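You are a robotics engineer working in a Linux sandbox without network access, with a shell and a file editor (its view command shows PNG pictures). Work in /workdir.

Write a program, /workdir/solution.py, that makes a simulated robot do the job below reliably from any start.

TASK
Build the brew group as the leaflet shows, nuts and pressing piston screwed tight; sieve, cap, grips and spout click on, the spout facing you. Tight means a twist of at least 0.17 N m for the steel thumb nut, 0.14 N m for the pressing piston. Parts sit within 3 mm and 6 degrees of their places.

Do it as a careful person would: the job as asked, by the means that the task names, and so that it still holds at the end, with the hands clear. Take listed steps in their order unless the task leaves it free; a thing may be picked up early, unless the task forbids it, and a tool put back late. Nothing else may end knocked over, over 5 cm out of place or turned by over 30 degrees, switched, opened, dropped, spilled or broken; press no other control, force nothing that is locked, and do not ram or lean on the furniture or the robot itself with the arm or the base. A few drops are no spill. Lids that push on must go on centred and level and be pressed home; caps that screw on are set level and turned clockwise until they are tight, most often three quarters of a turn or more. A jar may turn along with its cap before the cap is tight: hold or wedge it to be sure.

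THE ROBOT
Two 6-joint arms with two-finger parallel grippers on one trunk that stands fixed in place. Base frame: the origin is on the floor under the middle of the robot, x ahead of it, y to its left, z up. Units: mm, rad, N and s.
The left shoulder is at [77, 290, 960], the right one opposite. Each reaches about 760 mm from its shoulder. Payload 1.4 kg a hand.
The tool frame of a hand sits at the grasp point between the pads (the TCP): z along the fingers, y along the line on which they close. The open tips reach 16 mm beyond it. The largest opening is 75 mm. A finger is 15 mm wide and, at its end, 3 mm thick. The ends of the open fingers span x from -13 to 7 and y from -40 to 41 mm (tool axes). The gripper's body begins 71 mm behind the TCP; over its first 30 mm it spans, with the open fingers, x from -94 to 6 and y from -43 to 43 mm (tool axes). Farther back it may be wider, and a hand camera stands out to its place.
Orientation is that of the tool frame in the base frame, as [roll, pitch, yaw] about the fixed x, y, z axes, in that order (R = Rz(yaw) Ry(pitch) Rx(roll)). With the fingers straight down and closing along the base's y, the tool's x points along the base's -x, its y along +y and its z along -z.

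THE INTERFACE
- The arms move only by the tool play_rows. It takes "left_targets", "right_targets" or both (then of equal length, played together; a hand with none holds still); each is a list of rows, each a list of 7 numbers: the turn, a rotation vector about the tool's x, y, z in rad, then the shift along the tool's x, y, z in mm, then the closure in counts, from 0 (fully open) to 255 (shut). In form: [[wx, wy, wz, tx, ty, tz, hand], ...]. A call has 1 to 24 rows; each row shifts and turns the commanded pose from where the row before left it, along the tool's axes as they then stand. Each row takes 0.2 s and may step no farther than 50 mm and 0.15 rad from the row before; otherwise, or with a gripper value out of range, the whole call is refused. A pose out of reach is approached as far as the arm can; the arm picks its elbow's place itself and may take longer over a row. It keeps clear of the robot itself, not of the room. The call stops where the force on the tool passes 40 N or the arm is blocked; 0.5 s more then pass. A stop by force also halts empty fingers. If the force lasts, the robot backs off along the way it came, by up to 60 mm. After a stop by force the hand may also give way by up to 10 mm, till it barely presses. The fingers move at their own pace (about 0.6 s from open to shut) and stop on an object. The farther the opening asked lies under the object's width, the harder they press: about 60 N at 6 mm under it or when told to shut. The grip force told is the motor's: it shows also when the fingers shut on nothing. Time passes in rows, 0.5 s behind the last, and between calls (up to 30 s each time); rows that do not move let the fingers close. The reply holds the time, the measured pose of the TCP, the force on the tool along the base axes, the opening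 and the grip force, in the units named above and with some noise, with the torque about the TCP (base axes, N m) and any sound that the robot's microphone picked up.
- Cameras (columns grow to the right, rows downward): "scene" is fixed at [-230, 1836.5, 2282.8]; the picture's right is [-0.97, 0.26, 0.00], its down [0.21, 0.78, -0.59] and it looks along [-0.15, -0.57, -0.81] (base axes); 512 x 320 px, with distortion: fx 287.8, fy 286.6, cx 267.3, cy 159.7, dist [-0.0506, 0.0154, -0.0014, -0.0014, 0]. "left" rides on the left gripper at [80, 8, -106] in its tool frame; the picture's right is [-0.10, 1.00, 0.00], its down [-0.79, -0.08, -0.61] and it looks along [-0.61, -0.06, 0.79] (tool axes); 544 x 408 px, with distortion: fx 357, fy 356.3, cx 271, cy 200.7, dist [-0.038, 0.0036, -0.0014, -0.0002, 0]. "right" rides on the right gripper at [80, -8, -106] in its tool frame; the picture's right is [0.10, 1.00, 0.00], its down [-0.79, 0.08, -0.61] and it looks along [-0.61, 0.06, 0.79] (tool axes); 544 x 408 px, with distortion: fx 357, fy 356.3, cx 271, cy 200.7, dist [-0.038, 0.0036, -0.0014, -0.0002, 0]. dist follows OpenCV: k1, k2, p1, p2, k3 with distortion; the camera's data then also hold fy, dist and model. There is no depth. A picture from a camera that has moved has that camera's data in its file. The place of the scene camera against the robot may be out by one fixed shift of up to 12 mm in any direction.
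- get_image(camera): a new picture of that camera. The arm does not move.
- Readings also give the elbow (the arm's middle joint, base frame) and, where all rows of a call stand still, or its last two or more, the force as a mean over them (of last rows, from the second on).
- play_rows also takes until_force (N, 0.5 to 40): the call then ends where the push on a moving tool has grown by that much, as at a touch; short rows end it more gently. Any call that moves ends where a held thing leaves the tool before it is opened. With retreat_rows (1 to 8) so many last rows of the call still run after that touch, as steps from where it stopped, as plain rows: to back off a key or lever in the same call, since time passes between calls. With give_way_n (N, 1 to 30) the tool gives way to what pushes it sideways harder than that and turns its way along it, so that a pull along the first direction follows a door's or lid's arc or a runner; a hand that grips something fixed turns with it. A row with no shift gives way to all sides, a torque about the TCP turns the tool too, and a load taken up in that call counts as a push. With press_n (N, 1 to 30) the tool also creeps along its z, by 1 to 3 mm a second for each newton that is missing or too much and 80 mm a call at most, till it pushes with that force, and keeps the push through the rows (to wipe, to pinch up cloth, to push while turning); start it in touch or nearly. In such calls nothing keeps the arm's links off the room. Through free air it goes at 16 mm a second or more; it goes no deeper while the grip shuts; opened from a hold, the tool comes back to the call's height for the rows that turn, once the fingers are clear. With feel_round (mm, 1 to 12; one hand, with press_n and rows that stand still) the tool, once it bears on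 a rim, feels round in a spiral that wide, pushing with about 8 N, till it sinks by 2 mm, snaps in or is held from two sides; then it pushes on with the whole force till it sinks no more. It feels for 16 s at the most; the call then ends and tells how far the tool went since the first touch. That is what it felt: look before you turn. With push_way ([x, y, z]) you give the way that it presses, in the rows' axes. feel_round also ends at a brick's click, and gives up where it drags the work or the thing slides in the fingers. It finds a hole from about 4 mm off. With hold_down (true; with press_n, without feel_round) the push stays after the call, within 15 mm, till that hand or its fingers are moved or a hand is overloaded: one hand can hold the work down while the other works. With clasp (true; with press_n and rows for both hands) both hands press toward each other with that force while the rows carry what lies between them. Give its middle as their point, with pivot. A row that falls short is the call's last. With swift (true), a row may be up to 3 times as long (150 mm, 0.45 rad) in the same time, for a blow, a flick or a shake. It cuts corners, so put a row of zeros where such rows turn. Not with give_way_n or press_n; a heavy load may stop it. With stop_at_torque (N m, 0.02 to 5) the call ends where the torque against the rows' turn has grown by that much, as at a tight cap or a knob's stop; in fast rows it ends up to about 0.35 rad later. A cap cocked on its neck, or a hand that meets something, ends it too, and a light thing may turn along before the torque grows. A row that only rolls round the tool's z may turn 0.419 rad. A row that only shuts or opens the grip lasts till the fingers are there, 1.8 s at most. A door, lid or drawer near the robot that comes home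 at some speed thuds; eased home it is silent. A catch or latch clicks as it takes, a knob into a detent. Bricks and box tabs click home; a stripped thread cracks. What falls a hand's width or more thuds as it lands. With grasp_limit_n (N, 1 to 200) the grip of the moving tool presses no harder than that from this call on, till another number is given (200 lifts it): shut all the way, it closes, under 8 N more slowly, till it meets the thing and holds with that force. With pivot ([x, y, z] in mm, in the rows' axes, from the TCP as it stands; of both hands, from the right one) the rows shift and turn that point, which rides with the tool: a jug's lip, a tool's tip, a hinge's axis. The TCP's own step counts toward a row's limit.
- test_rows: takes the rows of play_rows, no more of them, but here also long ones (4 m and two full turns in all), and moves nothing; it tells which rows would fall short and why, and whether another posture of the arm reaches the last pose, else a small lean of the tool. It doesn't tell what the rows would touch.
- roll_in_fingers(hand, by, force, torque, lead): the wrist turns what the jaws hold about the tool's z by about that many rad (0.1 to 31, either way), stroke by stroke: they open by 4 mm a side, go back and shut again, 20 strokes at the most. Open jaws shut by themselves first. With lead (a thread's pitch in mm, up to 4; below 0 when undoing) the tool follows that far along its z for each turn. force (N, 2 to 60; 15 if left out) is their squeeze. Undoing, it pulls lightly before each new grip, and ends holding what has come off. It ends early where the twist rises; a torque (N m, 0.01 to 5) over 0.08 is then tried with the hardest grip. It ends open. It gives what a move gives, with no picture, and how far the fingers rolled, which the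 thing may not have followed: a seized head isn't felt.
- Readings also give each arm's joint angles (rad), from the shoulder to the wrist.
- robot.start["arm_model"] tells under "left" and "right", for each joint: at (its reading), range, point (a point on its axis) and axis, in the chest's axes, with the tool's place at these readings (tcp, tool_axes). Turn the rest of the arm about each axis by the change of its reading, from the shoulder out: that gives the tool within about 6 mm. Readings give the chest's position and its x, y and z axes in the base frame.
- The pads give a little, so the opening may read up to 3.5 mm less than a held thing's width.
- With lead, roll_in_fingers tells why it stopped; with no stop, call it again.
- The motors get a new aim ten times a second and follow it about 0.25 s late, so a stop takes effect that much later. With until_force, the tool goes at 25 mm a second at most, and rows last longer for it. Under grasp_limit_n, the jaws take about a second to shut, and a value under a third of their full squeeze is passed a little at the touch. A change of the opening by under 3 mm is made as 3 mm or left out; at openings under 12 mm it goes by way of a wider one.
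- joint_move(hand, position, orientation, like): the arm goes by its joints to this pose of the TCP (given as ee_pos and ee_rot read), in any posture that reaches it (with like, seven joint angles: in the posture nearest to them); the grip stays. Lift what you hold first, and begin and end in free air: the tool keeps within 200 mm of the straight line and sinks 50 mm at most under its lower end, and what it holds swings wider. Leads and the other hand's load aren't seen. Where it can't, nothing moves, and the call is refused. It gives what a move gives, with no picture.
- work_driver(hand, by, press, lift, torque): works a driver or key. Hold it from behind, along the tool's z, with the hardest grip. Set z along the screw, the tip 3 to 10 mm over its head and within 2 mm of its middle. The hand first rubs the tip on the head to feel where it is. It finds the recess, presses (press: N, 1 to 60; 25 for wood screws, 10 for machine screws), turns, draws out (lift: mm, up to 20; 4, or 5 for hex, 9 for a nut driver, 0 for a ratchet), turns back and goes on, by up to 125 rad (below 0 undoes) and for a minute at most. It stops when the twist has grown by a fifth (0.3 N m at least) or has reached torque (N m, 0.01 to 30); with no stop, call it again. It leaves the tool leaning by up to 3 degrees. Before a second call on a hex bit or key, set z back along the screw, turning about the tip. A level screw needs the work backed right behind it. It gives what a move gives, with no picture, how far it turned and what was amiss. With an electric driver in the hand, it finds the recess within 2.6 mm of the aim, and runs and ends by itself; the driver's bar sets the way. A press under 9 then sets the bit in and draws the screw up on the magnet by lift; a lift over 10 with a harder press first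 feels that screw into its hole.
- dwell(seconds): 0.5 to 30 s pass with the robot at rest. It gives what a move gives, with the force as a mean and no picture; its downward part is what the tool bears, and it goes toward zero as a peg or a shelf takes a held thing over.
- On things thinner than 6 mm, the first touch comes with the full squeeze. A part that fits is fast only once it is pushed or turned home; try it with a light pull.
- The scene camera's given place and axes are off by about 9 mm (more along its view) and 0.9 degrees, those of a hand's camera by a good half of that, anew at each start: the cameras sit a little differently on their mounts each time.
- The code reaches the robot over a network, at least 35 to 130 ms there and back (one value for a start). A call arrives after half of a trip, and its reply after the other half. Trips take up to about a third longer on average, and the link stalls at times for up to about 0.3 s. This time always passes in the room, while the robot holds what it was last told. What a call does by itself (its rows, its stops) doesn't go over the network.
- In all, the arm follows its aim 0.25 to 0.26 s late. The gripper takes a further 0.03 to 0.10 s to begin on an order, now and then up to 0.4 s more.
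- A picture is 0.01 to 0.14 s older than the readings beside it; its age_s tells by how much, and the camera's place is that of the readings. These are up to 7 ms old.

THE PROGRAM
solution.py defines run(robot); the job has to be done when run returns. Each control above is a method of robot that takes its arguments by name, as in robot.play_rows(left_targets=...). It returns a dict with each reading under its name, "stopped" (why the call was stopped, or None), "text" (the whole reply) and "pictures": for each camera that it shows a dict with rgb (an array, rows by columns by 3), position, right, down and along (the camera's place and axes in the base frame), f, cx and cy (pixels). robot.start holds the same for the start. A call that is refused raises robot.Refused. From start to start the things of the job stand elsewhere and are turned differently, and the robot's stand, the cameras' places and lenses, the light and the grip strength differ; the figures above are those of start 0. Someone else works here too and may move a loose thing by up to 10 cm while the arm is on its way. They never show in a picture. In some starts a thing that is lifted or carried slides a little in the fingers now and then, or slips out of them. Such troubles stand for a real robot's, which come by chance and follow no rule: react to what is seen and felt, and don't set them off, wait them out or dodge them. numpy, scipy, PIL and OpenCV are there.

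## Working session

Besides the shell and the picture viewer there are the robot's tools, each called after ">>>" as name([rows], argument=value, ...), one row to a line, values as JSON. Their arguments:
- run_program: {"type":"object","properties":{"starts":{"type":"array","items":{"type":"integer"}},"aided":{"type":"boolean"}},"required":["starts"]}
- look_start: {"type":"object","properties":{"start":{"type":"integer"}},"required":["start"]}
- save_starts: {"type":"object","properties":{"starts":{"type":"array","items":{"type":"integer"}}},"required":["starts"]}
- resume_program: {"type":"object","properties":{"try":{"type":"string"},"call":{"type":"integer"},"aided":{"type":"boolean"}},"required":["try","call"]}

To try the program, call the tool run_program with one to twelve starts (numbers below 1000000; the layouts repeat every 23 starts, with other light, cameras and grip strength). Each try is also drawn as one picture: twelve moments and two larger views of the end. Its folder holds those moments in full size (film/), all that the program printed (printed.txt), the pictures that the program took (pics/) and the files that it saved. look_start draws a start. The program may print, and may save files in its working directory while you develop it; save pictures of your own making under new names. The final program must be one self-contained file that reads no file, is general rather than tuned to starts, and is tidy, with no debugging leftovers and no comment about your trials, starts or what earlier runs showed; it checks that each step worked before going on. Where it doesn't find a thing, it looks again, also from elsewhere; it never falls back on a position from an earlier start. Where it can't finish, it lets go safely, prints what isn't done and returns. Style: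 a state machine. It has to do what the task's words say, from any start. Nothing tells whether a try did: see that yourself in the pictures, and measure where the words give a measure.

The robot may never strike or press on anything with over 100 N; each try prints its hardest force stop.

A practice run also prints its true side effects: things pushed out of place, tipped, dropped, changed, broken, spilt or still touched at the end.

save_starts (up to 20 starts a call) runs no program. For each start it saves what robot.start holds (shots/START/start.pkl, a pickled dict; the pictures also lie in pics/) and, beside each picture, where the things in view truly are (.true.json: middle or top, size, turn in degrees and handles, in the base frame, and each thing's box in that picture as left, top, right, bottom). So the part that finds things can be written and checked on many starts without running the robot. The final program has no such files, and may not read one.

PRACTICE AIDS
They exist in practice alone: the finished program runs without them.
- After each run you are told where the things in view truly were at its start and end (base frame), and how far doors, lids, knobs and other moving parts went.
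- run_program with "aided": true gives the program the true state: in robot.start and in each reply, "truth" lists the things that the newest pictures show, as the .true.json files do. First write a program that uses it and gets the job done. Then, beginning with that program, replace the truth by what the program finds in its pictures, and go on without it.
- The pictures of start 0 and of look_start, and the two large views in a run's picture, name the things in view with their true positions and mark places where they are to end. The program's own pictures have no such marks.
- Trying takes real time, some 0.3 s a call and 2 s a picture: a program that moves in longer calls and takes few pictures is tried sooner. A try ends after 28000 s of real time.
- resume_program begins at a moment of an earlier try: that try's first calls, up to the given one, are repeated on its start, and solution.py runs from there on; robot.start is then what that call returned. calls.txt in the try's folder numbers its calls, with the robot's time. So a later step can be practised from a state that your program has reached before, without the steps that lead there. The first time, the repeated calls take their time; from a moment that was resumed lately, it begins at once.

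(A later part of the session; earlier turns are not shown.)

```bash
cd /workdir && cat src/c1_gripper.py src/c2_parts.py src/k_grasp.py
```

```text
# ---------------------------------------------------------------- the gripper's shape (tool frame)

HANDS = ("left", "right")
SIDE = {"left": 1, "right": -1}
OTHER = {"left": "right", "right": "left"}
WIDEST = 75.0
TIP = 15.3
FINGER_LEVELS = (  # z, back x, front x, inner y, outer y; y counts from the face of the tip
    (TIP, -5.75, 6.5, 0.0, 2.73), (-11.4, -30.9, 6.3, 1.0, 7.53), (-42.0, -56.0, 6.05, 2.3, 20.4),
    (-54.2, -94.0, 5.95, 2.8, 25.55), (-61.9, -94.0, 5.9, 3.1, 24.75))


def finger_solid(hand, side):
    """One finger with its slide, as it stands when the gripper is shut."""
    slices = [[(x, side * y, level[0]) for x in level[1:3] for y in level[3:]] for level in FINGER_LEVELS]
    slide = box((-44, 6) if side == SIDE[hand] else (-94, -44), (-35.5 * side, 24 * side), (-78, -62.5))
    return Solid([Hull(a + b) for a, b in zip(slices, slices[1:])] + [slide], spacing=2.5, grain=4.0)


def nominal_mount(hand):
    s = SIDE[hand]
    axes = np.c_[[-0.098 * s, 0.995, 0], [-0.787, -0.0775 * s, -0.612], [-0.609, -0.06 * s, 0.791]]
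    return pose([79.5, 7.8 * s, -106.5], Rotation.from_matrix(axes).as_matrix())


def finger_outline(hand, width):
    """Points and tangents along the fingers' outline as the hand's own camera sees it."""
    outer = [np.array([front, y, z]) for z, _, front, _, y in FINGER_LEVELS]
    back = np.array([(-5.75, -0.07, TIP), (-27.15, 0.85, -7), (-41.73, 1.62, -26), (-55.95, 2.28, -42)])
    lip, root = np.array([6.5, -0.07, TIP]), outer[4]
    both = [(outer[0], outer[1], 14), (outer[1], outer[3], 30), (lip, outer[0], 2), (lip, back[0], 6),
            (back[0], back[1], 16), (back[1], back[2], 14)]
    with_slide = [((5.9, -15, -63.07), (5.9, -28, -63.07), 14), ((3, -35.4, -65), (3, -35.4, -70), 5)]
    plain = [(outer[3], root, 6), (back[2], back[3], 10), (root, root - 14 * X, 12), (root - 19 * Y, root - 3 * Y, 12)]
    rows = []
    for side in (1, -1):
        for a, b, count in both + (with_slide if side == SIDE[hand] else plain):
            way = np.subtract(b, a)
            rows += [np.array([a + (0.08 + 0.84 * s) * way + width / 2 * Y, unit(way)]) * [1, side, 1]
                     for s in spread(count, 1)]
    return np.array(rows).transpose(1, 0, 2)


FINGERS = {(hand, side): finger_solid(hand, side) for hand in HANDS for side in (1, -1)}
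PALM = Solid([box((-87, -1), (-48, 48), (-92, -74)), rod(31, -205, -92, shift(-44))], spacing=6.0, grain=9.0)
CAMERA_ARM = Solid([box((-14, 80), (-12, 12), (-124, -110)), box((70, 108), (-22, 22), (-136, -98))], spacing=6.0, grain=9.0)
HAND_BALLS = np.array([(-44, 0, -125, 45), (-44, 0, -75, 72), (-12, 0, -15, 48), (88, 0, -117, 35), (35, 0, -117, 25)], float)


# ---------------------------------------------------------------- the things' shapes
# Each stands on its origin as it does in the brew group; the label and the spout face -y.

TABLE = 740.0
BOARD_TOP = TABLE + 8
BOARD_HALF = np.array([145.0, 135.0])
ROD_X, ROD_TOP, FRAME_X, TAB_X = 40.0, 139.5, 56.3, 67.3
PIN_HOLE = np.array([6.0, -13.1, 26.3])


def base_solid():
    pieces = [box((-92, 92), (-62, 62), (0, 10.2)), box((-65.9, 65.9), (-32.15, 32.15), (10.2, 13.1)),
              box((-13.1, 13.1), (-13.1, 13.1), (13.1, 39.3))]
    for s in (1, -1):
        pieces += [rod(7.45, 13.1, 39.9, shift(s * ROD_X)),
                   Turned([(0, 39.9), (3.95, 39.9), (3.95, ROD_TOP - 2), (2.5, ROD_TOP), (0, ROD_TOP)], shift(s * ROD_X))]
        for t in (1, -1):
            walls = ((50, 62.6, 26.75, 29.4), (50, 52.7, 17.1, 26.75), (59.9, 62.6, 17.1, 26.75))
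            pieces += [box((s * x0, s * x1), (t * y0, t * y1), (13.1, 36)) for x0, x1, y0, y1 in walls]
    label = drawn([(-85.5, -59, 10.2), (-6.9, -59, 10.2), (-6.9, -45.7, 10.2), (-85.5, -45.7, 10.2)], Z, 2)
    solid = Solid(pieces, [label, mouth(39.3 * Z, Z, 6.2), mouth(PIN_HOLE, -Y, 2.6), mouth(PIN_HOLE * [1, -1, 1], Y, 2.6)], 2)
    return solid.without_foot()


def cylinder_solid():
    pieces = [Turned([(19.8, 0), (23.55, 0), (23.55, 38.6), (26, 38.6), (26, 43.1), (25.2, 43.9), (22.8, 43.9), (19.8, 40.8)])]
    for s in (1, -1):
        pieces += [tube(4.65, 7.95, 0, 19.6, shift(s * ROD_X)), box((s * 22, s * 34), (-2, 2), (0, 19.6))]
    return Solid(pieces)


def plate_solid():
    pieces = [tube(19.9, 22.6, 2.9, 10)]
    for s in (1, -1):
        pieces += [box((-58, 58), (s * 26, s * 28), (8, 11.5)), box((s * TAB_X - 2.7, s * TAB_X + 2.7), (-8, 8), (8, 14.5))]
    slab = box((-76, 76), (-28, 28), (3, 8))
    solid = Solid(pieces + [slab], [mouth([s * ROD_X, 0, 8], Z, 4.65) for s in (1, -1)], 1.6)
    solid.cloud = solid.cloud[np.hypot(solid.cloud[:, 0], solid.cloud[:, 1]) > 19.5]
    return solid


def grip_solid():
    head = Hull([(s * x, t * y, z) for s in (1, -1) for t in (1, -1)
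                 for x, y, z in ((6.9, 14.9, 8.6), (6.9, 14.9, 13.4), (5.7, 13.7, 14.6))])
    slot = drawn([(-3.2, -8.5, 0), (3.2, -8.5, 0), (3.2, 8.5, 0), (-3.2, 8.5, 0)], -Z, 1.0)
    return Solid([box((-7, 7), (-15, 15), (0, 8)), head], [slot])


BOARD = Solid([box(*np.c_[-BOARD_HALF, BOARD_HALF], (0, 8))], spacing=4.0, grain=40.0).without_foot()
HOLDERS = {
    "parts board": Solid(
        [tube(6.5, 12, 8, 27, shift(-105, -95)), box((-81, -73), (-43, -27), (8, 12.6))]
        + [box((-122, -110), (y - 1.5, y + 1.5), (8, 11)) for y in (-43, -27)]
        + [box((-119, -91), (y - 14, y + 14), (8, 15)) for y in (30, 100)]
        + [rod(4, 8, 28, shift(-15, y)) for y in (25, 85)]
        + [box((72, 108), (y - 3, y + 3), (8, 30)) for y in (-76.5, -63.5, 13.5, 26.5)]),
    "fittings board": Solid([tube(6.5, 12, 8, 17, shift(-60, 100)), rod(4, 8, 15, shift(-65, -25))]
                            + [box((75, 135), (y - 4, y + 4), (8, 17)) for y in (-21, 91)]),
}
RACKED = {"piston ring": [shift(-105, 30, 15)], "sieve": [shift(-105, 100, 15)],
          "spring": [shift(-15, y, 8) for y in (25, 85)], "side frame": [standing(90, y, 8, np.pi / 2) for y in (-70, 20)]}
SOLIDS = {
    "base": base_solid(),
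    "parts board": BOARD,
    "fittings board": BOARD,
    "ejector piston": Solid([Turned([
        (0, 0), (4.9, 0), (5.85, 1), (5.85, 7.7), (2.65, 7.7), (2.65, 17.9), (5.85, 17.9), (5.85, 29.3), (18.8, 29.3),
        (18.8, 33.9), (14.75, 33.9), (14.75, 43.5), (13.3, 45), (0, 45)])]),
    "locking pin": Solid([Turned([
        (0, 0), (1.3, 0), (2.3, 1.2), (2.3, 30.2), (4.4, 30.2), (4.4, 41), (6.95, 41), (6.95, 59.2), (6, 60.2),
        (0, 60.2)])]),
    "piston ring": Solid([Turned([
        (16.2, 0), (18.5, 0), (19.5, 1), (19.5, 5), (18.5, 6), (16.2, 6), (15.3, 5), (15.3, 1)])]),
    "sieve": Solid([Turned([(0, 4.5), (15.2, 4.5), (15.2, 0), (18.9, 0), (18.9, 6), (18, 6.9), (0, 6.9)])]),
    "cylinder": cylinder_solid(),
    "spring": Solid([tube(4.9, 6.7, 0, 58)]),
    "side frame": Solid([box((-2.9, 2.9), (-25.9, 25.9), (0, 105.8))], spacing=1.6),
    "head plate": plate_solid(),
    "thumb nut": Solid([Turned([(4.25, 0), (8, 0), (8, 4.5), (12.3, 4.5), (12.3, 14.1), (11.5, 14.9), (4.25, 14.9)])]),
    "pressing piston": Solid([Turned([
        (0, 0), (18.1, 0), (19.1, 1), (19.1, 26), (23, 26), (23, 29.3), (13.6, 29.3), (13.6, 39.5), (13.9, 39.8),
        (13.9, 59.6), (6.35, 59.6), (6.35, 40), (0, 40)])]),
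    "plunger": Solid([Turned([(0, 0), (4.7, 0), (5.9, 1.2), (5.9, 28.7), (4.6, 30), (0, 30)])]),
    "cap": Solid([Turned([
        (0, 10), (6.2, 10), (6.2, 1.5), (7.5, 0), (11.95, 0), (11.95, 13.8), (10.5, 14.9), (3.9, 14.9), (3.9, 22.8),
        (2.9, 23.8), (0, 23.8)])]),
    "spout": Solid([Turned([(0, 9), (4.3, 9), (4.3, 0), (7.9, 0), (7.9, 17.5), (6.4, 19), (0, 19)]),
                    Turned([(0, 5), (4, 5), (4, 31.1), (3.2, 31.9), (0, 31.9)], shift(z=14.1) @ turn(X, np.pi / 2))]),
    "grip": grip_solid(),
}
PAINT = {"base": ("light", "dark"), "head plate": ("dark",), "cylinder": ("brown",), "side frame": ("light", "dark"),
         "pressing piston": ("light",), "ejector piston": ("light",), "sieve": ("light",), "spring": ("light",),
         "locking pin": ("green",), "piston ring": ("orange",), "thumb nut": ("light",), "cap": ("blue",),
         "grip": ("red",), "spout": ("dark",), "plunger": ("brass",)}
TWOFOLD = ("cylinder", "side frame", "head plate", "grip")
NOT_ROUND = TWOFOLD + ("base", "spout")
EITHER_WAY_UP = ("piston ring", "spring", "plunger", "side frame")


def symmetries(kind, steps=24):
    """The turns about its own axis after which a part looks the same."""
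    count = 2 if kind in TWOFOLD else 1 if kind in NOT_ROUND else steps
    return np.array([turn(Z, 2 * np.pi * k / count) for k in range(count)])


@functools.cache
def centre_of_mass(kind):
    solid = SOLIDS[kind]
    inner = np.random.default_rng(0).uniform(solid.middle - solid.half, solid.middle + solid.half, (6000, 3))
    return np.mean([apply(S, inner[solid.holds(inner)].mean(0)) for S in symmetries(kind)], 0)


def falls_back(kind, rest, tipped):
    """Whether a part that is tipped out of a rest sinks all the way back into it."""
    ups = unit(np.linspace(rest[2, :3], tipped[2, :3], 8))
    return (np.diff(((centre_of_mass(kind) - SOLIDS[kind].extremes) @ ups.T).max(0)) > 0).all()


@functools.cache
def rests(kind):
    """The ways a thing can lie on a level floor with its middle over the origin; upright comes first."""
    solid, centre, ups = SOLIDS[kind], centre_of_mass(kind), [Z]
    planes = ConvexHull(solid.extremes - centre).equations
    feet = -planes[:, :3] * planes[:, 3:]
    planes = planes[(feet @ planes[:, :3].T + planes[:, 3]).max(1) < 0.002]
    for up in -planes[np.argsort(-planes[:, 3]), :3] if kind != "base" else ():
        same = symmetries(kind, 72)[:, :3, :3] @ up
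        if kind in EITHER_WAY_UP:
            same = np.r_[same, same * [1, -1, -1]]
        if (same @ np.transpose(ups)).max() < np.cos(20 * DEG):
            ups.append(up)
    poses = [pose(R=swing(up, Z)) @ pose(-solid.middle) for up in ups]
    return [shift(z=-apply(T, solid.extremes)[:, 2].min()) @ T for T in poses]


class Thing:
    def __init__(self, kind, T):
        self.kind, self.solid, self.T = kind, SOLIDS[kind], T

    @property
    def middle(self):
        return apply(self.T, self.solid.middle)

    @property
    def cloud(self):
        return apply(self.T, self.solid.cloud)

    def shown(self, weight=1.0):
        return Shown(self.solid, [Link(self.T)], weight)


# ---------------------------------------------------------------- grasps

HOLDS = {  # where the fingers may close on a part: point, direction, width, how far the tips reach past, and a cost
    "ejector piston": [((0, 0, 41), X, 29.5, 5, 0), ((0, 0, 31.6), X, 37.6, 6, 0.5)],
    "locking pin": [((0, 0, 55), X, 13.9, 4, 0), ((0, 0, 30.1), Z, 60.2, 3, 2)],
    "piston ring": [((0, 0, 3), X, 39, 4, 0), ((0, 0, 4), X, 39, 2.5, 0.5)],
    "sieve": [((0, 0, 4), X, 37.8, 3.5, 0), ((0, 0, 4), X, 37.8, 2, 0.5)],
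    "cylinder": [((0, 0, 41), Y, 52, 7, 0), ((0, 0, 26), Y, 47.1, 6, 0.7)],
    "spring": [((0, 0, 50), X, 13.4, 6, 0), ((0, 0, 42), X, 13.4, 4, 0.5)],
    "side frame": [((0, 0, 94), Y, 51.8, 10, 0.3), ((0, 0, 80), Y, 51.8, 1.5, 1)] + [((0, y, 96), X, 5.8, 4, 0) for y in (-19, 19)],
    "head plate": [((x, 0, 8), Y, 56, 4, abs(x) / 40) for x in (0, -25, 25, -50, 50)]
    + [((x, 0, 7), X, 58, 2, 2) for x in (-47, 47)] + [((x, 0, 12.5), X, 5.4, 1, 2.5) for x in (-TAB_X, TAB_X)],
    "thumb nut": [((0, 0, 10), X, 24.6, 4, 0)],
    "pressing piston": [((0, 0, 52), X, 27.8, 7, 0), ((0, 0, 27.7), X, 46, 6, 1.5)],
    "plunger": [((0, 0, 26), X, 11.8, 4, 0), ((0, 0, 22), X, 11.8, 3, 0.5), ((0, 0, 15), Z, 30, 3, 2)],
    "cap": [((0, 0, 8), X, 23.9, 5, 0)],
    "spout": [((0, 0, 10), X, 15.8, 6, 0), ((0, -12, 14.1), Y, 39.8, 2.5, 1)],
    "grip": [((0, 0, 7.3), Y, 30, 4, 0), ((0, 0, 7.3), X, 14, 4, 0.3)],
}
Grasp = collections.namedtuple("Grasp", "T width cost")
Move = collections.namedtuple("Move", "cost arm grasp pick opening goal")


@functools.cache
def grasps(kind):
    """The tool poses, in a part's frame, that hold it with nothing but the pads touching."""
    found, tilts = [], np.arange(-180, 180, 6 if kind == "locking pin" else 10) * DEG
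    for point, axis, width, depth, cost in HOLDS[kind]:
        down = X if axis[2] else -Z
        for sign, tilt in itertools.product((1, -1) if kind in NOT_ROUND or axis[2] else (1,), tilts):
            T = pose(point, np.c_[np.cross(sign * axis, down), sign * axis, down]) @ turn(Y, tilt) @ shift(0.2 * depth - 1, 0, depth - TIP)
            cloud = apply(inv(T), SOLIDS[kind].cloud)
            fingers = min(FINGERS["left", s].distance(cloud - s * width / 2 * Y).min() for s in (1, -1))
            if fingers > -0.4 and cloud[cloud[:, 0] < 110, 2].min() > -56:
                found.append(Grasp(T, width, cost))
    return found


def alike(kind, T):
    """All the poses in which a part lies just as it does at T."""
    if kind not in NOT_ROUND:
        T = T @ turn(Z, np.arctan2(T[2, 1], T[2, 0]) + np.pi / 2)
    poses = T @ symmetries(kind)
    if kind in EITHER_WAY_UP:
        poses = np.concatenate([poses, poses @ shift(z=2 * SOLIDS[kind].middle[2]) @ turn(X, np.pi)])
    return poses


def steady_rests(kind, now):
    """The rests to lay a part down in, none worse than its present one, each in the ways that differ to the fingers."""
    found = []
    for rest in rests(kind):
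        rolls = kind not in NOT_ROUND and abs(rest[2, 2]) < 0.99
        steady = sum(falls_back(kind, rest, turn(axis, 7 * DEG) @ rest) for axis in (X, Y, -X, -Y)) >= 3
        if (steady or rolls) and lean_of(kind, rest) < lean_of(kind, now) + 20 * DEG:
            found += list(alike(kind, rest)[::1 if kind in NOT_ROUND else 12 if rolls else 24])
    return found


def strain(arm, tools, ways):
    """How awkward tool poses are for an arm that also has to get away from them along the ways; inf where it cannot."""
    postures = arm.rough_joints(tools)
    spare = np.min([leeway(postures)] + [leeway(arm.rough_joints(pose(way) @ tools)) + 0.03 for way in ways], 0)
    lowest = (tools[..., 2, :3] @ HAND_CORNERS.T).min(-1) + tools[..., 2, 3]
    cost = (3 * (0.25 - spare).clip(0) + 0.08 * postures[..., 5] ** 2 + 0.3 * postures[..., 4] ** 2
            + 0.6 * np.arccos(-tools[..., 2, 2].clip(-1, 1)) ** 2 + 3 * tools[..., 2, 1] ** 2)
    return np.where((spare > 0.08) & (lowest > TABLE + 4) & (abs(tools[..., 2, 1]) < 0.5), cost, np.inf)


def tightness(space, tool, way, width):
    """The least clearance along a straight way from a tool pose."""
    least = AMPLE
    for share in np.linspace(0, 1, int(np.linalg.norm(way) / 18) + 2):
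        least = min(least, space.clearance(space.arm.rough_joints(pose(share * way) @ tool), width))
        if least < 0:
            break
    return least


def cheapest(costs, surcharge, limit=np.inf, most=40):
    """The least cost and its index, where a surcharge that takes time to reckon is added as needed."""
    best = limit, None
    for k in np.argsort(costs)[:most]:
        if costs[k] < best[0] - 0.05:
            best = min(best, (costs[k] + surcharge(k), k), key=first)
    return best if best[1] is not None else (np.inf, None)


class Handling:
    """The ways in which the arms can take one part and bring it to its seat, or to a better place on the bench."""

    def __init__(self, arms, bench, thing, step, seat, bold=False):
        """Bold picks may be a little askew, and may come down on a board's edge."""
        self.bench, self.thing, self.step, self.seat = bench, thing, step, seat
        self.kind, self.grasps = thing.kind, grasps(thing.kind)
        self.holds = np.array([grasp.T for grasp in self.grasps])[:, None]
        self.spaces = {arm: Space(arm, bench, thing, graze=9 if bold else 2) for arm in arms}
        self.pairs = list(itertools.product(arms, range(len(self.grasps))))
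        self.way_in = (step.depth + 8) * seat[:3, 2]
        askew = [pose(thing.middle) @ turn(Z, yaw * DEG) @ pose(-thing.middle) for yaw in ((0, -12, 12) if bold else (0,))]
        self.picks = np.concatenate([T @ alike(self.kind, thing.T) for T in askew]) @ self.holds
        self.places = seat @ symmetries(self.kind) @ self.holds
        own = np.array([[grasp.cost] for grasp in self.grasps])
        tilt = np.arccos(-self.places[..., 2, 2].clip(-1, 1))
        self.pick_strain = {arm: strain(arm, self.picks, [LIFT * Z]) + own for arm in arms}
        self.place_strain = {arm: strain(arm, self.places, [self.way_in]) + step.fuss * tilt ** 2 for arm in arms}
        self.pick, self.place = functools.cache(self.pick), functools.cache(self.place)

    def opening(self, arm, tool, width):
        """A surcharge for a tight spot, and how wide to open the fingers there."""
        best = np.inf, 0
        for spare in (10, 6, 3.5):
            opening = min(width + 2 * spare, WIDEST)
            gap = tightness(self.spaces[arm], tool, LIFT * Z, opening)
            best = min(best, (0.2 * max(5 - gap, 0) + 0.08 * (10 - spare) if gap > 0.5 else np.inf, opening))
            if gap > 4 or gap < -8:
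                break
        return best

    def pick(self, arm, g):
        return cheapest(self.pick_strain[arm][g], lambda k: self.opening(arm, self.picks[g, k], self.grasps[g].width)[0])

    def place(self, arm, g):
        def surcharge(k):
            gap = tightness(self.spaces[arm], self.places[g, k], self.way_in, self.grasps[g].width + 2 * LET_GO)
            return 0.2 * max(4 - gap, 0) if gap > 0.5 else np.inf
        return cheapest(self.place_strain[arm][g], surcharge)

    def move(self, cost, arm, g, goal):
        tool = self.picks[g, self.pick(arm, g)[1]]
        return Move(cost, arm, self.grasps[g], tool, self.opening(arm, tool, self.grasps[g].width)[1], goal)

    def to_seat(self):
        """The best move straight to the seat, or None."""
        least = np.array([self.pick_strain[arm][g].min() + self.place_strain[arm][g].min() for arm, g in self.pairs])
        cost, k = cheapest(least, lambda k: self.pick(*self.pairs[k])[0] + self.place(*self.pairs[k])[0] - least[k])
        if k is None:
            return None
        arm, g = self.pairs[k]
        return self.move(cost, arm, g, self.places[g, self.place(arm, g)[1]] @ inv(self.grasps[g].T))

    def free_spots(self, allowed):
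        """Level places with room round them: one handy for each arm, and one between them."""
        bench, radius = self.bench, self.thing.solid.radius
        taken = np.zeros(PLAN.shape[:2], bool)
        taken[cells_of(next(iter(self.spaces.values())).points)] = True
        ground = bench.ground(PLAN)
        level = np.maximum(depth_in(ground > TABLE), depth_in(ground == TABLE))
        room = np.minimum(depth_in(~taken), bench.room - 10) - radius
        worth = np.where(allowed & (level > radius + 8) & (room > 12), 5 * room.clip(None, 50), -np.inf)
        for anchor in ((430, 290), (430, -270), (400, 0)):
            cell = np.unravel_index((worth - np.linalg.norm(PLAN[..., :2] - anchor, axis=2)).argmax(), worth.shape)
            if np.isfinite(worth[cell]):
                yield np.r_[PLAN[cell][:2], ground[cell]]

    def prospects(self, poses):
        """What it would cost to bring the part to its seat from each of the poses; where it cannot be, how it leans."""
        tools = np.array([alike(self.kind, T) for T in poses])[:, None] @ self.holds
        own = np.array([grasp.cost for grasp in self.grasps])
        costs = [strain(arm, tools, [LIFT * Z]).min(2) + own + [self.place(arm, g)[0] for g in range(len(own))]
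                 for arm in self.spaces]
        return np.minimum(np.min(costs, (0, 2)), 12 + 4 * lean_of(self.kind, poses[0]))

    def to_bench(self, allowed=True):
        """The best move to a place on the bench, or None. A part may be let go tilted where it drops into its rest."""
        options, extremes = [], self.thing.solid.extremes
        for spot, rest in itertools.product(self.free_spots(allowed), steady_rests(self.kind, self.thing.T)):
            poses = np.array([standing(*spot, yaw) @ rest for yaw in np.arange(0, 360, 20) * DEG])
            round_ = self.kind not in NOT_ROUND and abs(rest[2, 2]) > 0.99
            after = np.resize(self.prospects(poses[:1] if round_ else poses), len(poses)) + 0.5 * lean_of(self.kind, rest)
            for arm, g in self.pairs:
                least, axis = self.pick_strain[arm][g].min(), (rest @ self.grasps[g].T)[:3, 1]
                for tilt in (0, -10, 10, -20, 20, -30, 30) if np.isfinite(least) and abs(axis[2]) < 0.5 else ():
                    tipped = turn(unit(axis * [1, 1, 0]), tilt * DEG) @ rest
                    if tilt == 0 or falls_back(self.kind, rest, turn(unit(axis * [1, 1, 0]), 1.4 * tilt * DEG) @ rest):
                        goals = poses @ inv(rest) @ shift(z=-apply(tipped, extremes)[:, 2].min()) @ tipped
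                        costs = least + after + strain(arm, goals @ self.grasps[g].T, [LIFT * Z]) + abs(tilt) / 60
                        options += [(costs[k], arm, g, goals[k]) for k in np.argsort(costs)[:4] if np.isfinite(costs[k])]

        def surcharge(k):
            _, arm, g, goal = options[k]
            extra = self.pick(arm, g)[0] - self.pick_strain[arm][g].min()
            if np.isfinite(extra):
                gap = tightness(self.spaces[arm], goal @ self.grasps[g].T, LIFT * Z, min(self.grasps[g].width + 16, WIDEST))
                extra += 0.2 * max(4 - gap, 0) if gap > 0.5 else np.inf
            return extra

        cost, k = cheapest(np.array([option[0] for option in options]), surcharge, most=600)
        return None if k is None else self.move(cost, *options[k][1:])
```

```bash
cd /workdir && cat src/d_vision.py src/h_eyes.py
```

```text
# ---------------------------------------------------------------- fitting solids to pictures

class Link:
    """One pose in a chain of poses. With a spread (six sigmas along its own axes, or a covariance) a fit may move it."""

    def __init__(self, T, spread=None):
        self.T, self.prior, self.information = T.copy(), T.copy(), None
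        if spread is not None:
            spread = np.asarray(spread, float)
            self.information = np.diag(spread ** -2) if spread.ndim == 1 else np.linalg.inv(spread)
        self.covariance = None


def sigmas(length, degrees):
    return np.r_[np.broadcast_to(length, 3), np.broadcast_to(degrees, 3) * DEG]


def chained(links):
    T = np.eye(4)
    for link in links:
        T = T @ link.T
    return T


def doubled(normals):
    return np.c_[normals[:, 0] ** 2 - normals[:, 1] ** 2, 2 * normals[:, 0] * normals[:, 1]]


class Picture:
    """A camera's picture with its lens."""

    def __init__(self, data):
        self.rgb = np.ascontiguousarray(data["rgb"])
        self.height, self.width = self.rgb.shape[:2]
        self.f = np.array([data["f"], data.get("fy", data["f"])])
        self.centre = np.array([data["cx"], data["cy"]])
        self.dist = np.array(data.get("dist", np.zeros(5)), float)
        self.smooth = cv2.GaussianBlur(self.rgb.astype(np.float32), (0, 0), 0.6)
        self.fields = {}

    def project(self, points):
        k1, k2, p1, p2, _ = self.dist
        x, y = np.moveaxis((points[..., :2] / points[..., 2:].clip(5)).clip(-1.6, 1.6), -1, 0)
        r = x * x + y * y
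        gain = 1 + r * (k1 + r * k2)
        return np.stack([x * gain + 2 * p1 * x * y + p2 * (r + 2 * x * x),
                         y * gain + 2 * p2 * x * y + p1 * (r + 2 * y * y)], -1) * self.f + self.centre

    def rays(self, pixels):
        rays = np.c_[(np.reshape(pixels, (-1, 2)) - self.centre) / self.f, np.ones(np.size(pixels) // 2)]
        for _ in range(3):
            rays[:, :2] += (np.reshape(pixels, (-1, 2)) - self.project(100 * rays)) / self.f
        return rays

    def inside(self, pixels, margin=3):
        return ((pixels > margin) & (pixels < [self.width - 1 - margin, self.height - 1 - margin])).all(-1)

    def sample(self, pixels, image=None):
        grid = np.asarray(pixels, np.float32).reshape(len(pixels), -1, 2)
        image = self.smooth if image is None else image
        values = cv2.remap(image, grid, None, cv2.INTER_LINEAR, borderMode=cv2.BORDER_REPLICATE)
        return values.reshape(np.shape(pixels)[:-1] + image.shape[2:])

    def field(self, blur):
        """Edge strength as a vector at twice the edge's angle, so that crossing edges cancel."""
        if not self.fields:
            gx, gy = cv2.Sobel(self.smooth, -1, 1, 0) / 8, cv2.Sobel(self.smooth, -1, 0, 1) / 8
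            mean = np.full((1, 3), 1 / 3)
            xx, yy, xy, level = [cv2.transform(a, mean) for a in (gx * gx, gy * gy, gx * gy, self.smooth)]
            peak = cv2.dilate(xx + yy, np.ones((3, 3))) + (1.5 + 0.025 * level) ** 2
            self.fields[0] = np.dstack([xx - yy, 2 * xy]) / peak[..., None]
        if blur not in self.fields:
            self.fields[blur] = cv2.GaussianBlur(self.fields[0], (0, 0), blur)
        return self.fields[blur]

    def nearest_edges(self, pixels, normals, reach):
        """For each pixel, how far along its normal the likeliest edge lies, and how clear that edge is (0 to 1)."""
        steps = np.arange(-reach - 1.5, reach + 1.6, 0.5)
        line = pixels[:, None] + steps[:, None] * normals[:, None]
        aside = (normals[:, ::-1] * [1, -1])[:, None]
        left, middle, right = [self.sample(line + s * aside) for s in (-1, 0, 1)]
        profile = (left + middle + right) / 3
        across = ((profile[:, 2:] - profile[:, :-2]) ** 2).mean(2)
        lengthwise = ((left - right)[:, 1:-1] ** 2).mean(2) / 4
        slope = np.sqrt(across)
        noise = (1.2 + 0.02 * profile[:, 1:-1].mean(2)) ** 2
        clear = (across / (across + 5 * lengthwise + noise))[:, 1:-1]
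        before, here, after = slope[:, :-2], slope[:, 1:-1], slope[:, 2:]
        steps = steps[2:-2]
        worth = ((here >= before) & (here > after)) * clear * np.sqrt(here) * np.exp(-(steps / reach) ** 2)
        best = (np.arange(len(pixels)), worth.argmax(1))
        fine = 0.25 * (before - after)[best] / ((before - 2 * here + after)[best] - 1e-6)
        return steps[best[1]] + fine.clip(-0.5, 0.5), clear[best] * (worth[best] > 0)


class Shown:
    """A solid at the end of a chain of links. With no weight it only hides others."""

    def __init__(self, solid, links, weight=1.0):
        self.solid, self.links, self.weight = solid, links, weight


class View:
    """A picture, the chain of links to its camera, and what it shows."""

    def __init__(self, picture, camera, shown=()):
        self.picture, self.camera, self.shown = picture, camera, list(shown)

    def hidden(self, points, but=None):
        """Which points (base frame) lie behind one of the shown solids."""
        eye, hidden = chained(self.camera)[:3, 3], np.zeros(len(points), bool)
        for other in self.shown:
            if other is not but:
                back = inv(chained(other.links))
                hidden |= other.solid.hides(apply(back, points), apply(back, eye))
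        return hidden

    def edges(self, item, most=500):
        """The edge points of an item that this view sees, in the item's frame."""
        T = chained(item.links)
        to_camera = inv(chained(self.camera)) @ T
        edges = item.solid.edges(inv(to_camera)[:3, 3])
        ahead = apply(to_camera, edges[0])
        keep = np.flatnonzero((ahead[:, 2] > 20) & self.picture.inside(self.picture.project(ahead)))
        keep = keep[~self.hidden(apply(T, edges[0][keep] + 0.3 * edges[2][keep]), item)]
        if len(keep) > most:
            keep = keep[np.linspace(0, len(keep) - 1, most).astype(int)]
        return [column[keep] for column in edges]

    def traced(self, item, edges):
        """Where edge points fall: in the camera's frame, as pixels, and their outward normals in the picture."""
        to_camera = inv(chained(self.camera)) @ chained(item.links)
        points = apply(to_camera, edges[0])
        pixels = self.picture.project(points)
        along, out = [self.picture.project(points + 0.05 * way @ to_camera[:3, :3].T) - pixels for way in edges[1:3]]
        normals = unit(along[:, ::-1] * [1, -1])
        return points, pixels, normals * np.where((normals * out).sum(1) < 0, -1, 1)[:, None]

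    def best_shift(self, pixels, normals, reach, step=1):
        """The shift of a set of edge pixels that lays it best on the picture's edges, and its score."""
        span = np.arange(-(reach // step), reach // step + 1) * step
        shifts = np.stack(np.meshgrid(span, span), -1).reshape(-1, 2)
        field = self.picture.sample(shifts[:, None] + pixels, self.picture.field(0.8 * step))
        scores = field.reshape(len(shifts), -1) @ doubled(normals).ravel() / len(pixels)
        return shifts[scores.argmax()], float(scores.max())

    def support(self, item, outline_only=True):
        """The share of an item's edge points that lie on an edge of the picture, and how many are in view."""
        edges = self.edges(item)
        if outline_only:
            edges = [column[edges[3]] for column in edges]
        if len(edges[0]) < 5:
            return 0.0, 0
        _, pixels, normals = self.traced(item, edges)
        miss, clear = self.picture.nearest_edges(pixels, normals, 2)
        return float(np.mean(clear * np.exp(-(miss / 1.2) ** 2))), len(miss)


def chain_columns(links, points, pulls):
    """For each movable link of a chain, how its twist moves the points along their pulls."""
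    T = np.eye(4)
    for link in links:
        T = T @ link.T
        if link.information is not None:
            yield link, np.c_[pulls @ T[:3, :3], np.cross(points - T[:3, 3], pulls) @ T[:3, :3]]


def fit(views, reaches=(5, 3, 2, 1.5), most=400):
    """Moves the movable links until the edges of the shown solids lie on those of the pictures."""
    pairs = [(view, item) for view in views for item in view.shown if item.weight]
    links = {id(link): link for view, item in pairs for link in view.camera + item.links
             if link.information is not None}
    slots = {key: slice(6 * k, 6 * k + 6) for k, key in enumerate(links)}
    size, edges = 6 * len(links), {}
    for round_, reach in enumerate(reaches):
        rows, misses, weights = [np.zeros((0, size))], [[]], [[]]
        for k, (view, item) in enumerate(pairs):
            if round_ % 2 == 0:
                edges[k] = view.edges(item, most)
            if len(edges[k][0]) < 5:
                continue
            points, pixels, normals = view.traced(item, edges[k])
            miss, clear = view.picture.nearest_edges(pixels, normals, reach)
            flat = normals * view.picture.f / points[:, 2:]
            camera = chained(view.camera)
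            pulls = np.c_[flat, -(flat * points[:, :2]).sum(1) / points[:, 2]] @ camera[:3, :3].T
            J = np.zeros((len(miss), size))
            for sign, chain in ((1, item.links), (-1, view.camera)):
                for link, columns in chain_columns(chain, apply(camera, points), pulls):
                    J[:, slots[id(link)]] += sign * columns
            rows.append(J)
            misses.append(miss)
            weights.append(item.weight * clear ** 2 * np.where(edges[k][3], 1.0, 0.6))
        J, miss, weight = np.concatenate(rows), np.concatenate(misses), np.concatenate(weights)
        prior, pull = np.zeros((size, size)), np.zeros(size)
        for key, link in links.items():
            prior[slots[key], slots[key]] = link.information
            pull[slots[key]] = link.information @ offset(link.T, link.prior)
        step = np.zeros(size)
        for scale in (0.6, 0.4, 0.3):
            weighted = J.T * (weight / (1 + ((miss - J @ step) / (scale * reach)) ** 2))
            normal = weighted @ J + prior
            step = np.linalg.solve(normal, weighted @ miss + pull)
        for key, link in links.items():
            link.T = nudge(link.T, step[slots[key]])
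    covariance = np.linalg.inv(normal)
    for key, link in links.items():
        link.covariance = covariance[slots[key], slots[key]]


# ---------------------------------------------------------------- pictures from the hands, and calibration

MODEL_NOISE = np.diag(sigmas(0.6, 0.15) ** 2)
COLOURS = {  # weights of the terms in colour_terms
    "table": (18.2, -70.8, 44.8, -2.8, 208.7, 70.9, -8.9, -100.2, -35.8, -0.8),
    "wood": (-0.8, 77.6, -77.9, -13.6, -206.0, -29.4, -6.7, -53.7, 13.2, 5.3),
    "light": (5.6, 50.7, 65.5, 8.6, -115.4, -121.6, -32.8, -1.2, -27.9, -3.9),
    "dark": (-0.5, 19.8, -6.3, 7.0, -129.4, -131.5, -22.9, -24.9, 19.2, 1.0),
    "green": (-12.2, -104.6, -133.4, 9.6, 116.2, 147.5, 9.5, -10.4, 25.4, -0.9),
    "orange": (15.3, -50.5, -12.8, -17.8, -10.9, -59.7, 51.6, 44.8, 21.6, 2.4),
    "brown": (-24.7, 135.5, 48.4, 7.4, -23.2, 21.3, -32.2, 3.4, -17.4, 1.2),
    "brass": (11.6, -42.2, -17.4, -6.5, -42.9, 106.2, 21.5, 105.0, -14.2, -2.7),
    "blue": (-3.6, -15.2, 51.5, 6.1, 36.1, -150.5, 6.5, 39.0, 35.7, -0.3),
    "red": (-8.9, -0.4, 37.8, 2.0, 166.7, 146.8, 14.3, -2.0, -19.8, -1.3),
}


def colour_features(picture):
    """Red and blue against green, and brightness, all on a log scale."""
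    return cv2.transform(np.log(picture.smooth + 8), np.array([[1, -1, 0], [0, -1, 1], [0.3, 0.5, 0.2]]))


def colour_terms(picture, tint):
    u, v, light = cv2.split(colour_features(picture) - np.float32([*tint, 0]))
    d = 6 - light
    u, v = u / d, v / d
    return np.stack([np.ones_like(u), u, v, d, u * u, u * v, u * d, v * v, v * d, d * d])


def table_tint(pictures):
    """The colour of the table as one camera renders it: the greenest dense cluster of hues."""
    colours = np.concatenate([colour_features(picture)[::6, ::6].reshape(-1, 3) for picture in pictures])
    hues = colours[colours[:, 2] > 4.6, :2]
    tint = np.median(hues[hues[:, 0] <= np.percentile(hues[:, 0], 25)], 0)
    for _ in range(3):
        tint = np.median(hues[(abs(hues - tint) < [0.025, 0.07]).all(1)], 0)
    return tint


class Shot:
    """A picture with the state of the arm that took it."""

    def __init__(self, picture, arm):
        self.picture, self.arm, self.bent, self.width = picture, arm, arm.bent, arm.width
        self.locate()

    def locate(self):
        """Takes up the arm's latest calibration."""
        self.tool = self.arm.true_pose(self.bent)
        self.camera = self.tool @ self.arm.mount

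    def view(self, shown, tool=None):
        tool = tool or Link(self.tool)
        fingers = [Shown(solid, [tool, Link(T)], 0) for solid, T in self.arm.shapes(self.width)[:3]]
        return View(self.picture, [tool, Link(self.arm.mount)], [*shown, *fingers])

    def screens(self, things, point, radius):
        """Those of the things that may hide some of a ball from the camera."""
        line = np.linspace(point, self.camera[:3, 3], 30)
        return [thing.shown(0) for thing in things
                if np.linalg.norm(line - thing.middle, axis=1).min() < thing.solid.radius + radius]

    def free(self):
        """One where the hand does not cover the picture, else zero."""
        free = np.ones((self.picture.height, self.picture.width), np.uint8)
        for solid, T in self.arm.shapes(self.width)[:3]:
            for piece in solid.pieces:
                if isinstance(piece, Hull):
                    pixels = self.picture.project(apply(inv(self.arm.mount) @ T, piece.corners))
                    cv2.fillConvexPoly(free, cv2.convexHull(pixels.round().astype(np.int32)), 0)
        return cv2.erode(free, np.ones((7, 7)), borderValue=0)

    def palette(self):
        odds = np.tensordot(np.float32(list(COLOURS.values())), colour_terms(self.picture, self.arm.tint), 1)
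        odds = np.exp((odds - odds.max(0)).clip(-20))
        return dict(zip(COLOURS, (odds * (255 / odds.sum(0))).astype(np.uint8) * self.free))

    def colours(self, *names):
        """For each pixel, how likely it has one of these colours."""
        return sum(self.palette[name] for name in names) / np.float32(255)

    def colours_at(self, pixels, names):
        return sum(self.picture.sample(pixels, self.palette[name]) / 255 for name in names)

    def pixels(self, points):
        return self.picture.project(apply(inv(self.camera).astype(np.float32), np.float32(points)))

    def floor_points(self, step):
        """Where the rays of a coarse grid of pixels meet the level of the table."""
        pixels = np.stack(np.meshgrid(*[np.arange(step / 2 - 0.5, size, step) for size in self.free.shape[::-1]]), -1)
        rays, eye = self.picture.rays(pixels) @ self.camera[:3, :3].T, self.camera[:3, 3]
        return (eye + rays * (TABLE - eye[2]) / rays[:, 2:].clip(None, -0.01)).reshape(*pixels.shape[:2], 3)

    def uncovered(self, things):
        """One where neither the hand nor one of the things covers the picture."""
        free = self.free.copy()
        for thing in things:
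            pixels = self.pixels(apply(thing.T, thing.solid.cloud))
            columns, rows = pixels[self.picture.inside(pixels)].round().astype(int).T
            if len(rows):
                dots = np.ones_like(free)
                dots[rows, columns] = 0
                free &= cv2.erode(dots, None, iterations=1 + int(750 / np.linalg.norm(self.camera[:3, 3] - thing.middle)))
        return free

    def at(self, points, image):
        """What an image of this shot holds at points of the room; its rim stands for all that is out of view."""
        return self.picture.sample(self.pixels(points), image)


class BoardPicture:
    """A picture in which the only edges are those from wood, inside, to table, outside."""

    def __init__(self, shot):
        self.picture, self.masks = shot.picture, np.dstack([shot.colours("wood"), shot.colours("table")])

    def __getattr__(self, name):
        return getattr(self.picture, name)

    def nearest_edges(self, pixels, normals, reach):
        steps = np.arange(-reach - 6, reach + 7)
        masks = cv2.blur(self.sample(pixels[:, None] + steps[:, None] * normals[:, None], self.masks), (13, 1))
        worth = masks[:, :-12, 0] * masks[:, 12:, 1]
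        return steps[6 + worth.argmax(1)], (2 * worth.max(1) - 0.7).clip(0, 1)


def fit_mount(arm, shots):
    """Finds where the camera sits on its hand from the outline of the fingers."""
    nominal = nominal_mount(arm.hand)
    outlines = [(shot.picture, *finger_outline(arm.hand, shot.width)) for shot in shots]

    def traced(picture, points, tangents, mount):
        pixels, onward = picture.project(apply(inv(mount), [points, points + 0.05 * tangents]))
        return pixels, unit((onward - pixels)[:, ::-1] * [1, -1])

    span = np.arange(-12, 12.1, 1.5)
    shifts, scores = np.array(list(itertools.product(span, span, 1.6 * span))), 0
    for picture, points, tangents in outlines:
        field = picture.sample(picture.project(apply(inv(nominal), points) - shifts[:, None]), picture.field(3))
        scores = scores + (field * doubled(traced(picture, points, tangents, nominal)[1])).sum((1, 2))
    mount = nominal @ pose(shifts[scores.argmax()])
    for reach in (8, 6, 4, 3, 2, 1.5, 1.5):
        normal = np.diag(sigmas((3, 3, 6), 0.3) ** -2)
        pull = normal @ offset(mount, nominal)
        for outline in outlines:
            pixels, normals = traced(*outline, mount)
            miss, clear = outline[0].nearest_edges(pixels, normals, reach)
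            J = np.array([((traced(*outline, nudge(mount, 1e-4 * e))[0] - pixels) * normals).sum(1) for e in np.eye(6)]) / 1e-4
            weighted = J * outline[0].inside(pixels) * clear ** 2 / (1 + (miss / (0.4 * reach)) ** 2)
            normal, pull = normal + weighted @ J.T, pull + weighted @ miss
        mount = nudge(mount, np.linalg.solve(normal, pull))
    arm.mount = mount


def colour_plan(shots, name):
    """For each cell of the plan, the share of the pictures that show a colour there, and their number."""
    seen = sum(shot.at(PLAN, shot.free) for shot in shots)
    return sum(shot.at(PLAN, shot.colours(name)) for shot in shots) / (seen + 0.3), seen


def rough_boards(shots):
    """Where the two boards lie, to a few centimetres."""
    (wood, _), (table, _) = colour_plan(shots, "wood"), colour_plan(shots, "table")
    score = cv2.blur(wood - 3 * table, (67, 73)) + 3 * cv2.blur(table, (93, 97))
    score[(PLAN[..., 0] < 340) | (PLAN[..., 0] > 620)] = -9
    boards = []
    for kind, low, high in (("parts board", 150, 520), ("fittings board", -420, -40)):
        band = np.where((PLAN[..., 1] > low) & (PLAN[..., 1] < high), score, -9)
        boards.append(Thing(kind, pose(PLAN.reshape(-1, 3)[band.argmax()])))
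    return boards


class Sighting:
    """Where one picture puts the hand against a landmark, and how surely."""

    def __init__(self, shot, landmark, others, reaches, picture=None):
        self.shot, self.landmark = shot, landmark
        tool, item = Link(shot.tool, sigmas(8, 3)), landmark.shown()
        view = shot.view([item] + [thing.shown(0) for thing in others if thing is not landmark], tool)
        view.picture = picture or shot.picture
        fit([view], reaches, 200)
        self.support, self.count = view.support(item)
        self.tool = inv(landmark.T) @ tool.T
        self.weight = np.linalg.inv(np.linalg.cholesky(tool.covariance * reaches[-1] ** 2 + MODEL_NOISE))


def calibrate(arms, sightings):
    """Adjusts the arms' errors and the landmarks' places until they agree with the sightings."""
    landmarks = {sighting.landmark: sighting.landmark.T for sighting in sightings}
    groups = [[sighting for sighting in sightings if sighting.shot.arm is arm] for arm in arms]
    start = np.ravel([(arm.errors - ERROR_MEAN) / ERROR_SPREAD for arm in arms])

    def misses(x):
        for (landmark, T), move in zip(landmarks.items(), x[len(start):].reshape(-1, 3)):
            landmark.T = T @ standing(50 * move[0], 50 * move[1], 0, 0.2 * move[2])
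        found = [x]
        for arm, group, errors in zip(arms, groups, x[:len(start)].reshape(len(arms), -1)):
            arm.calibrate(ERROR_MEAN + errors * ERROR_SPREAD)
            if group:
                twists = offset([s.landmark.T @ s.tool for s in group], arm.true_pose(np.array([s.shot.bent for s in group])))
                found += [s.weight @ twist for s, twist in zip(group, twists)]
        return np.concatenate(found)

    misses(least_squares(misses, np.r_[start, np.zeros(3 * len(landmarks))], loss="soft_l1", f_scale=2, ftol=1e-4).x)
```

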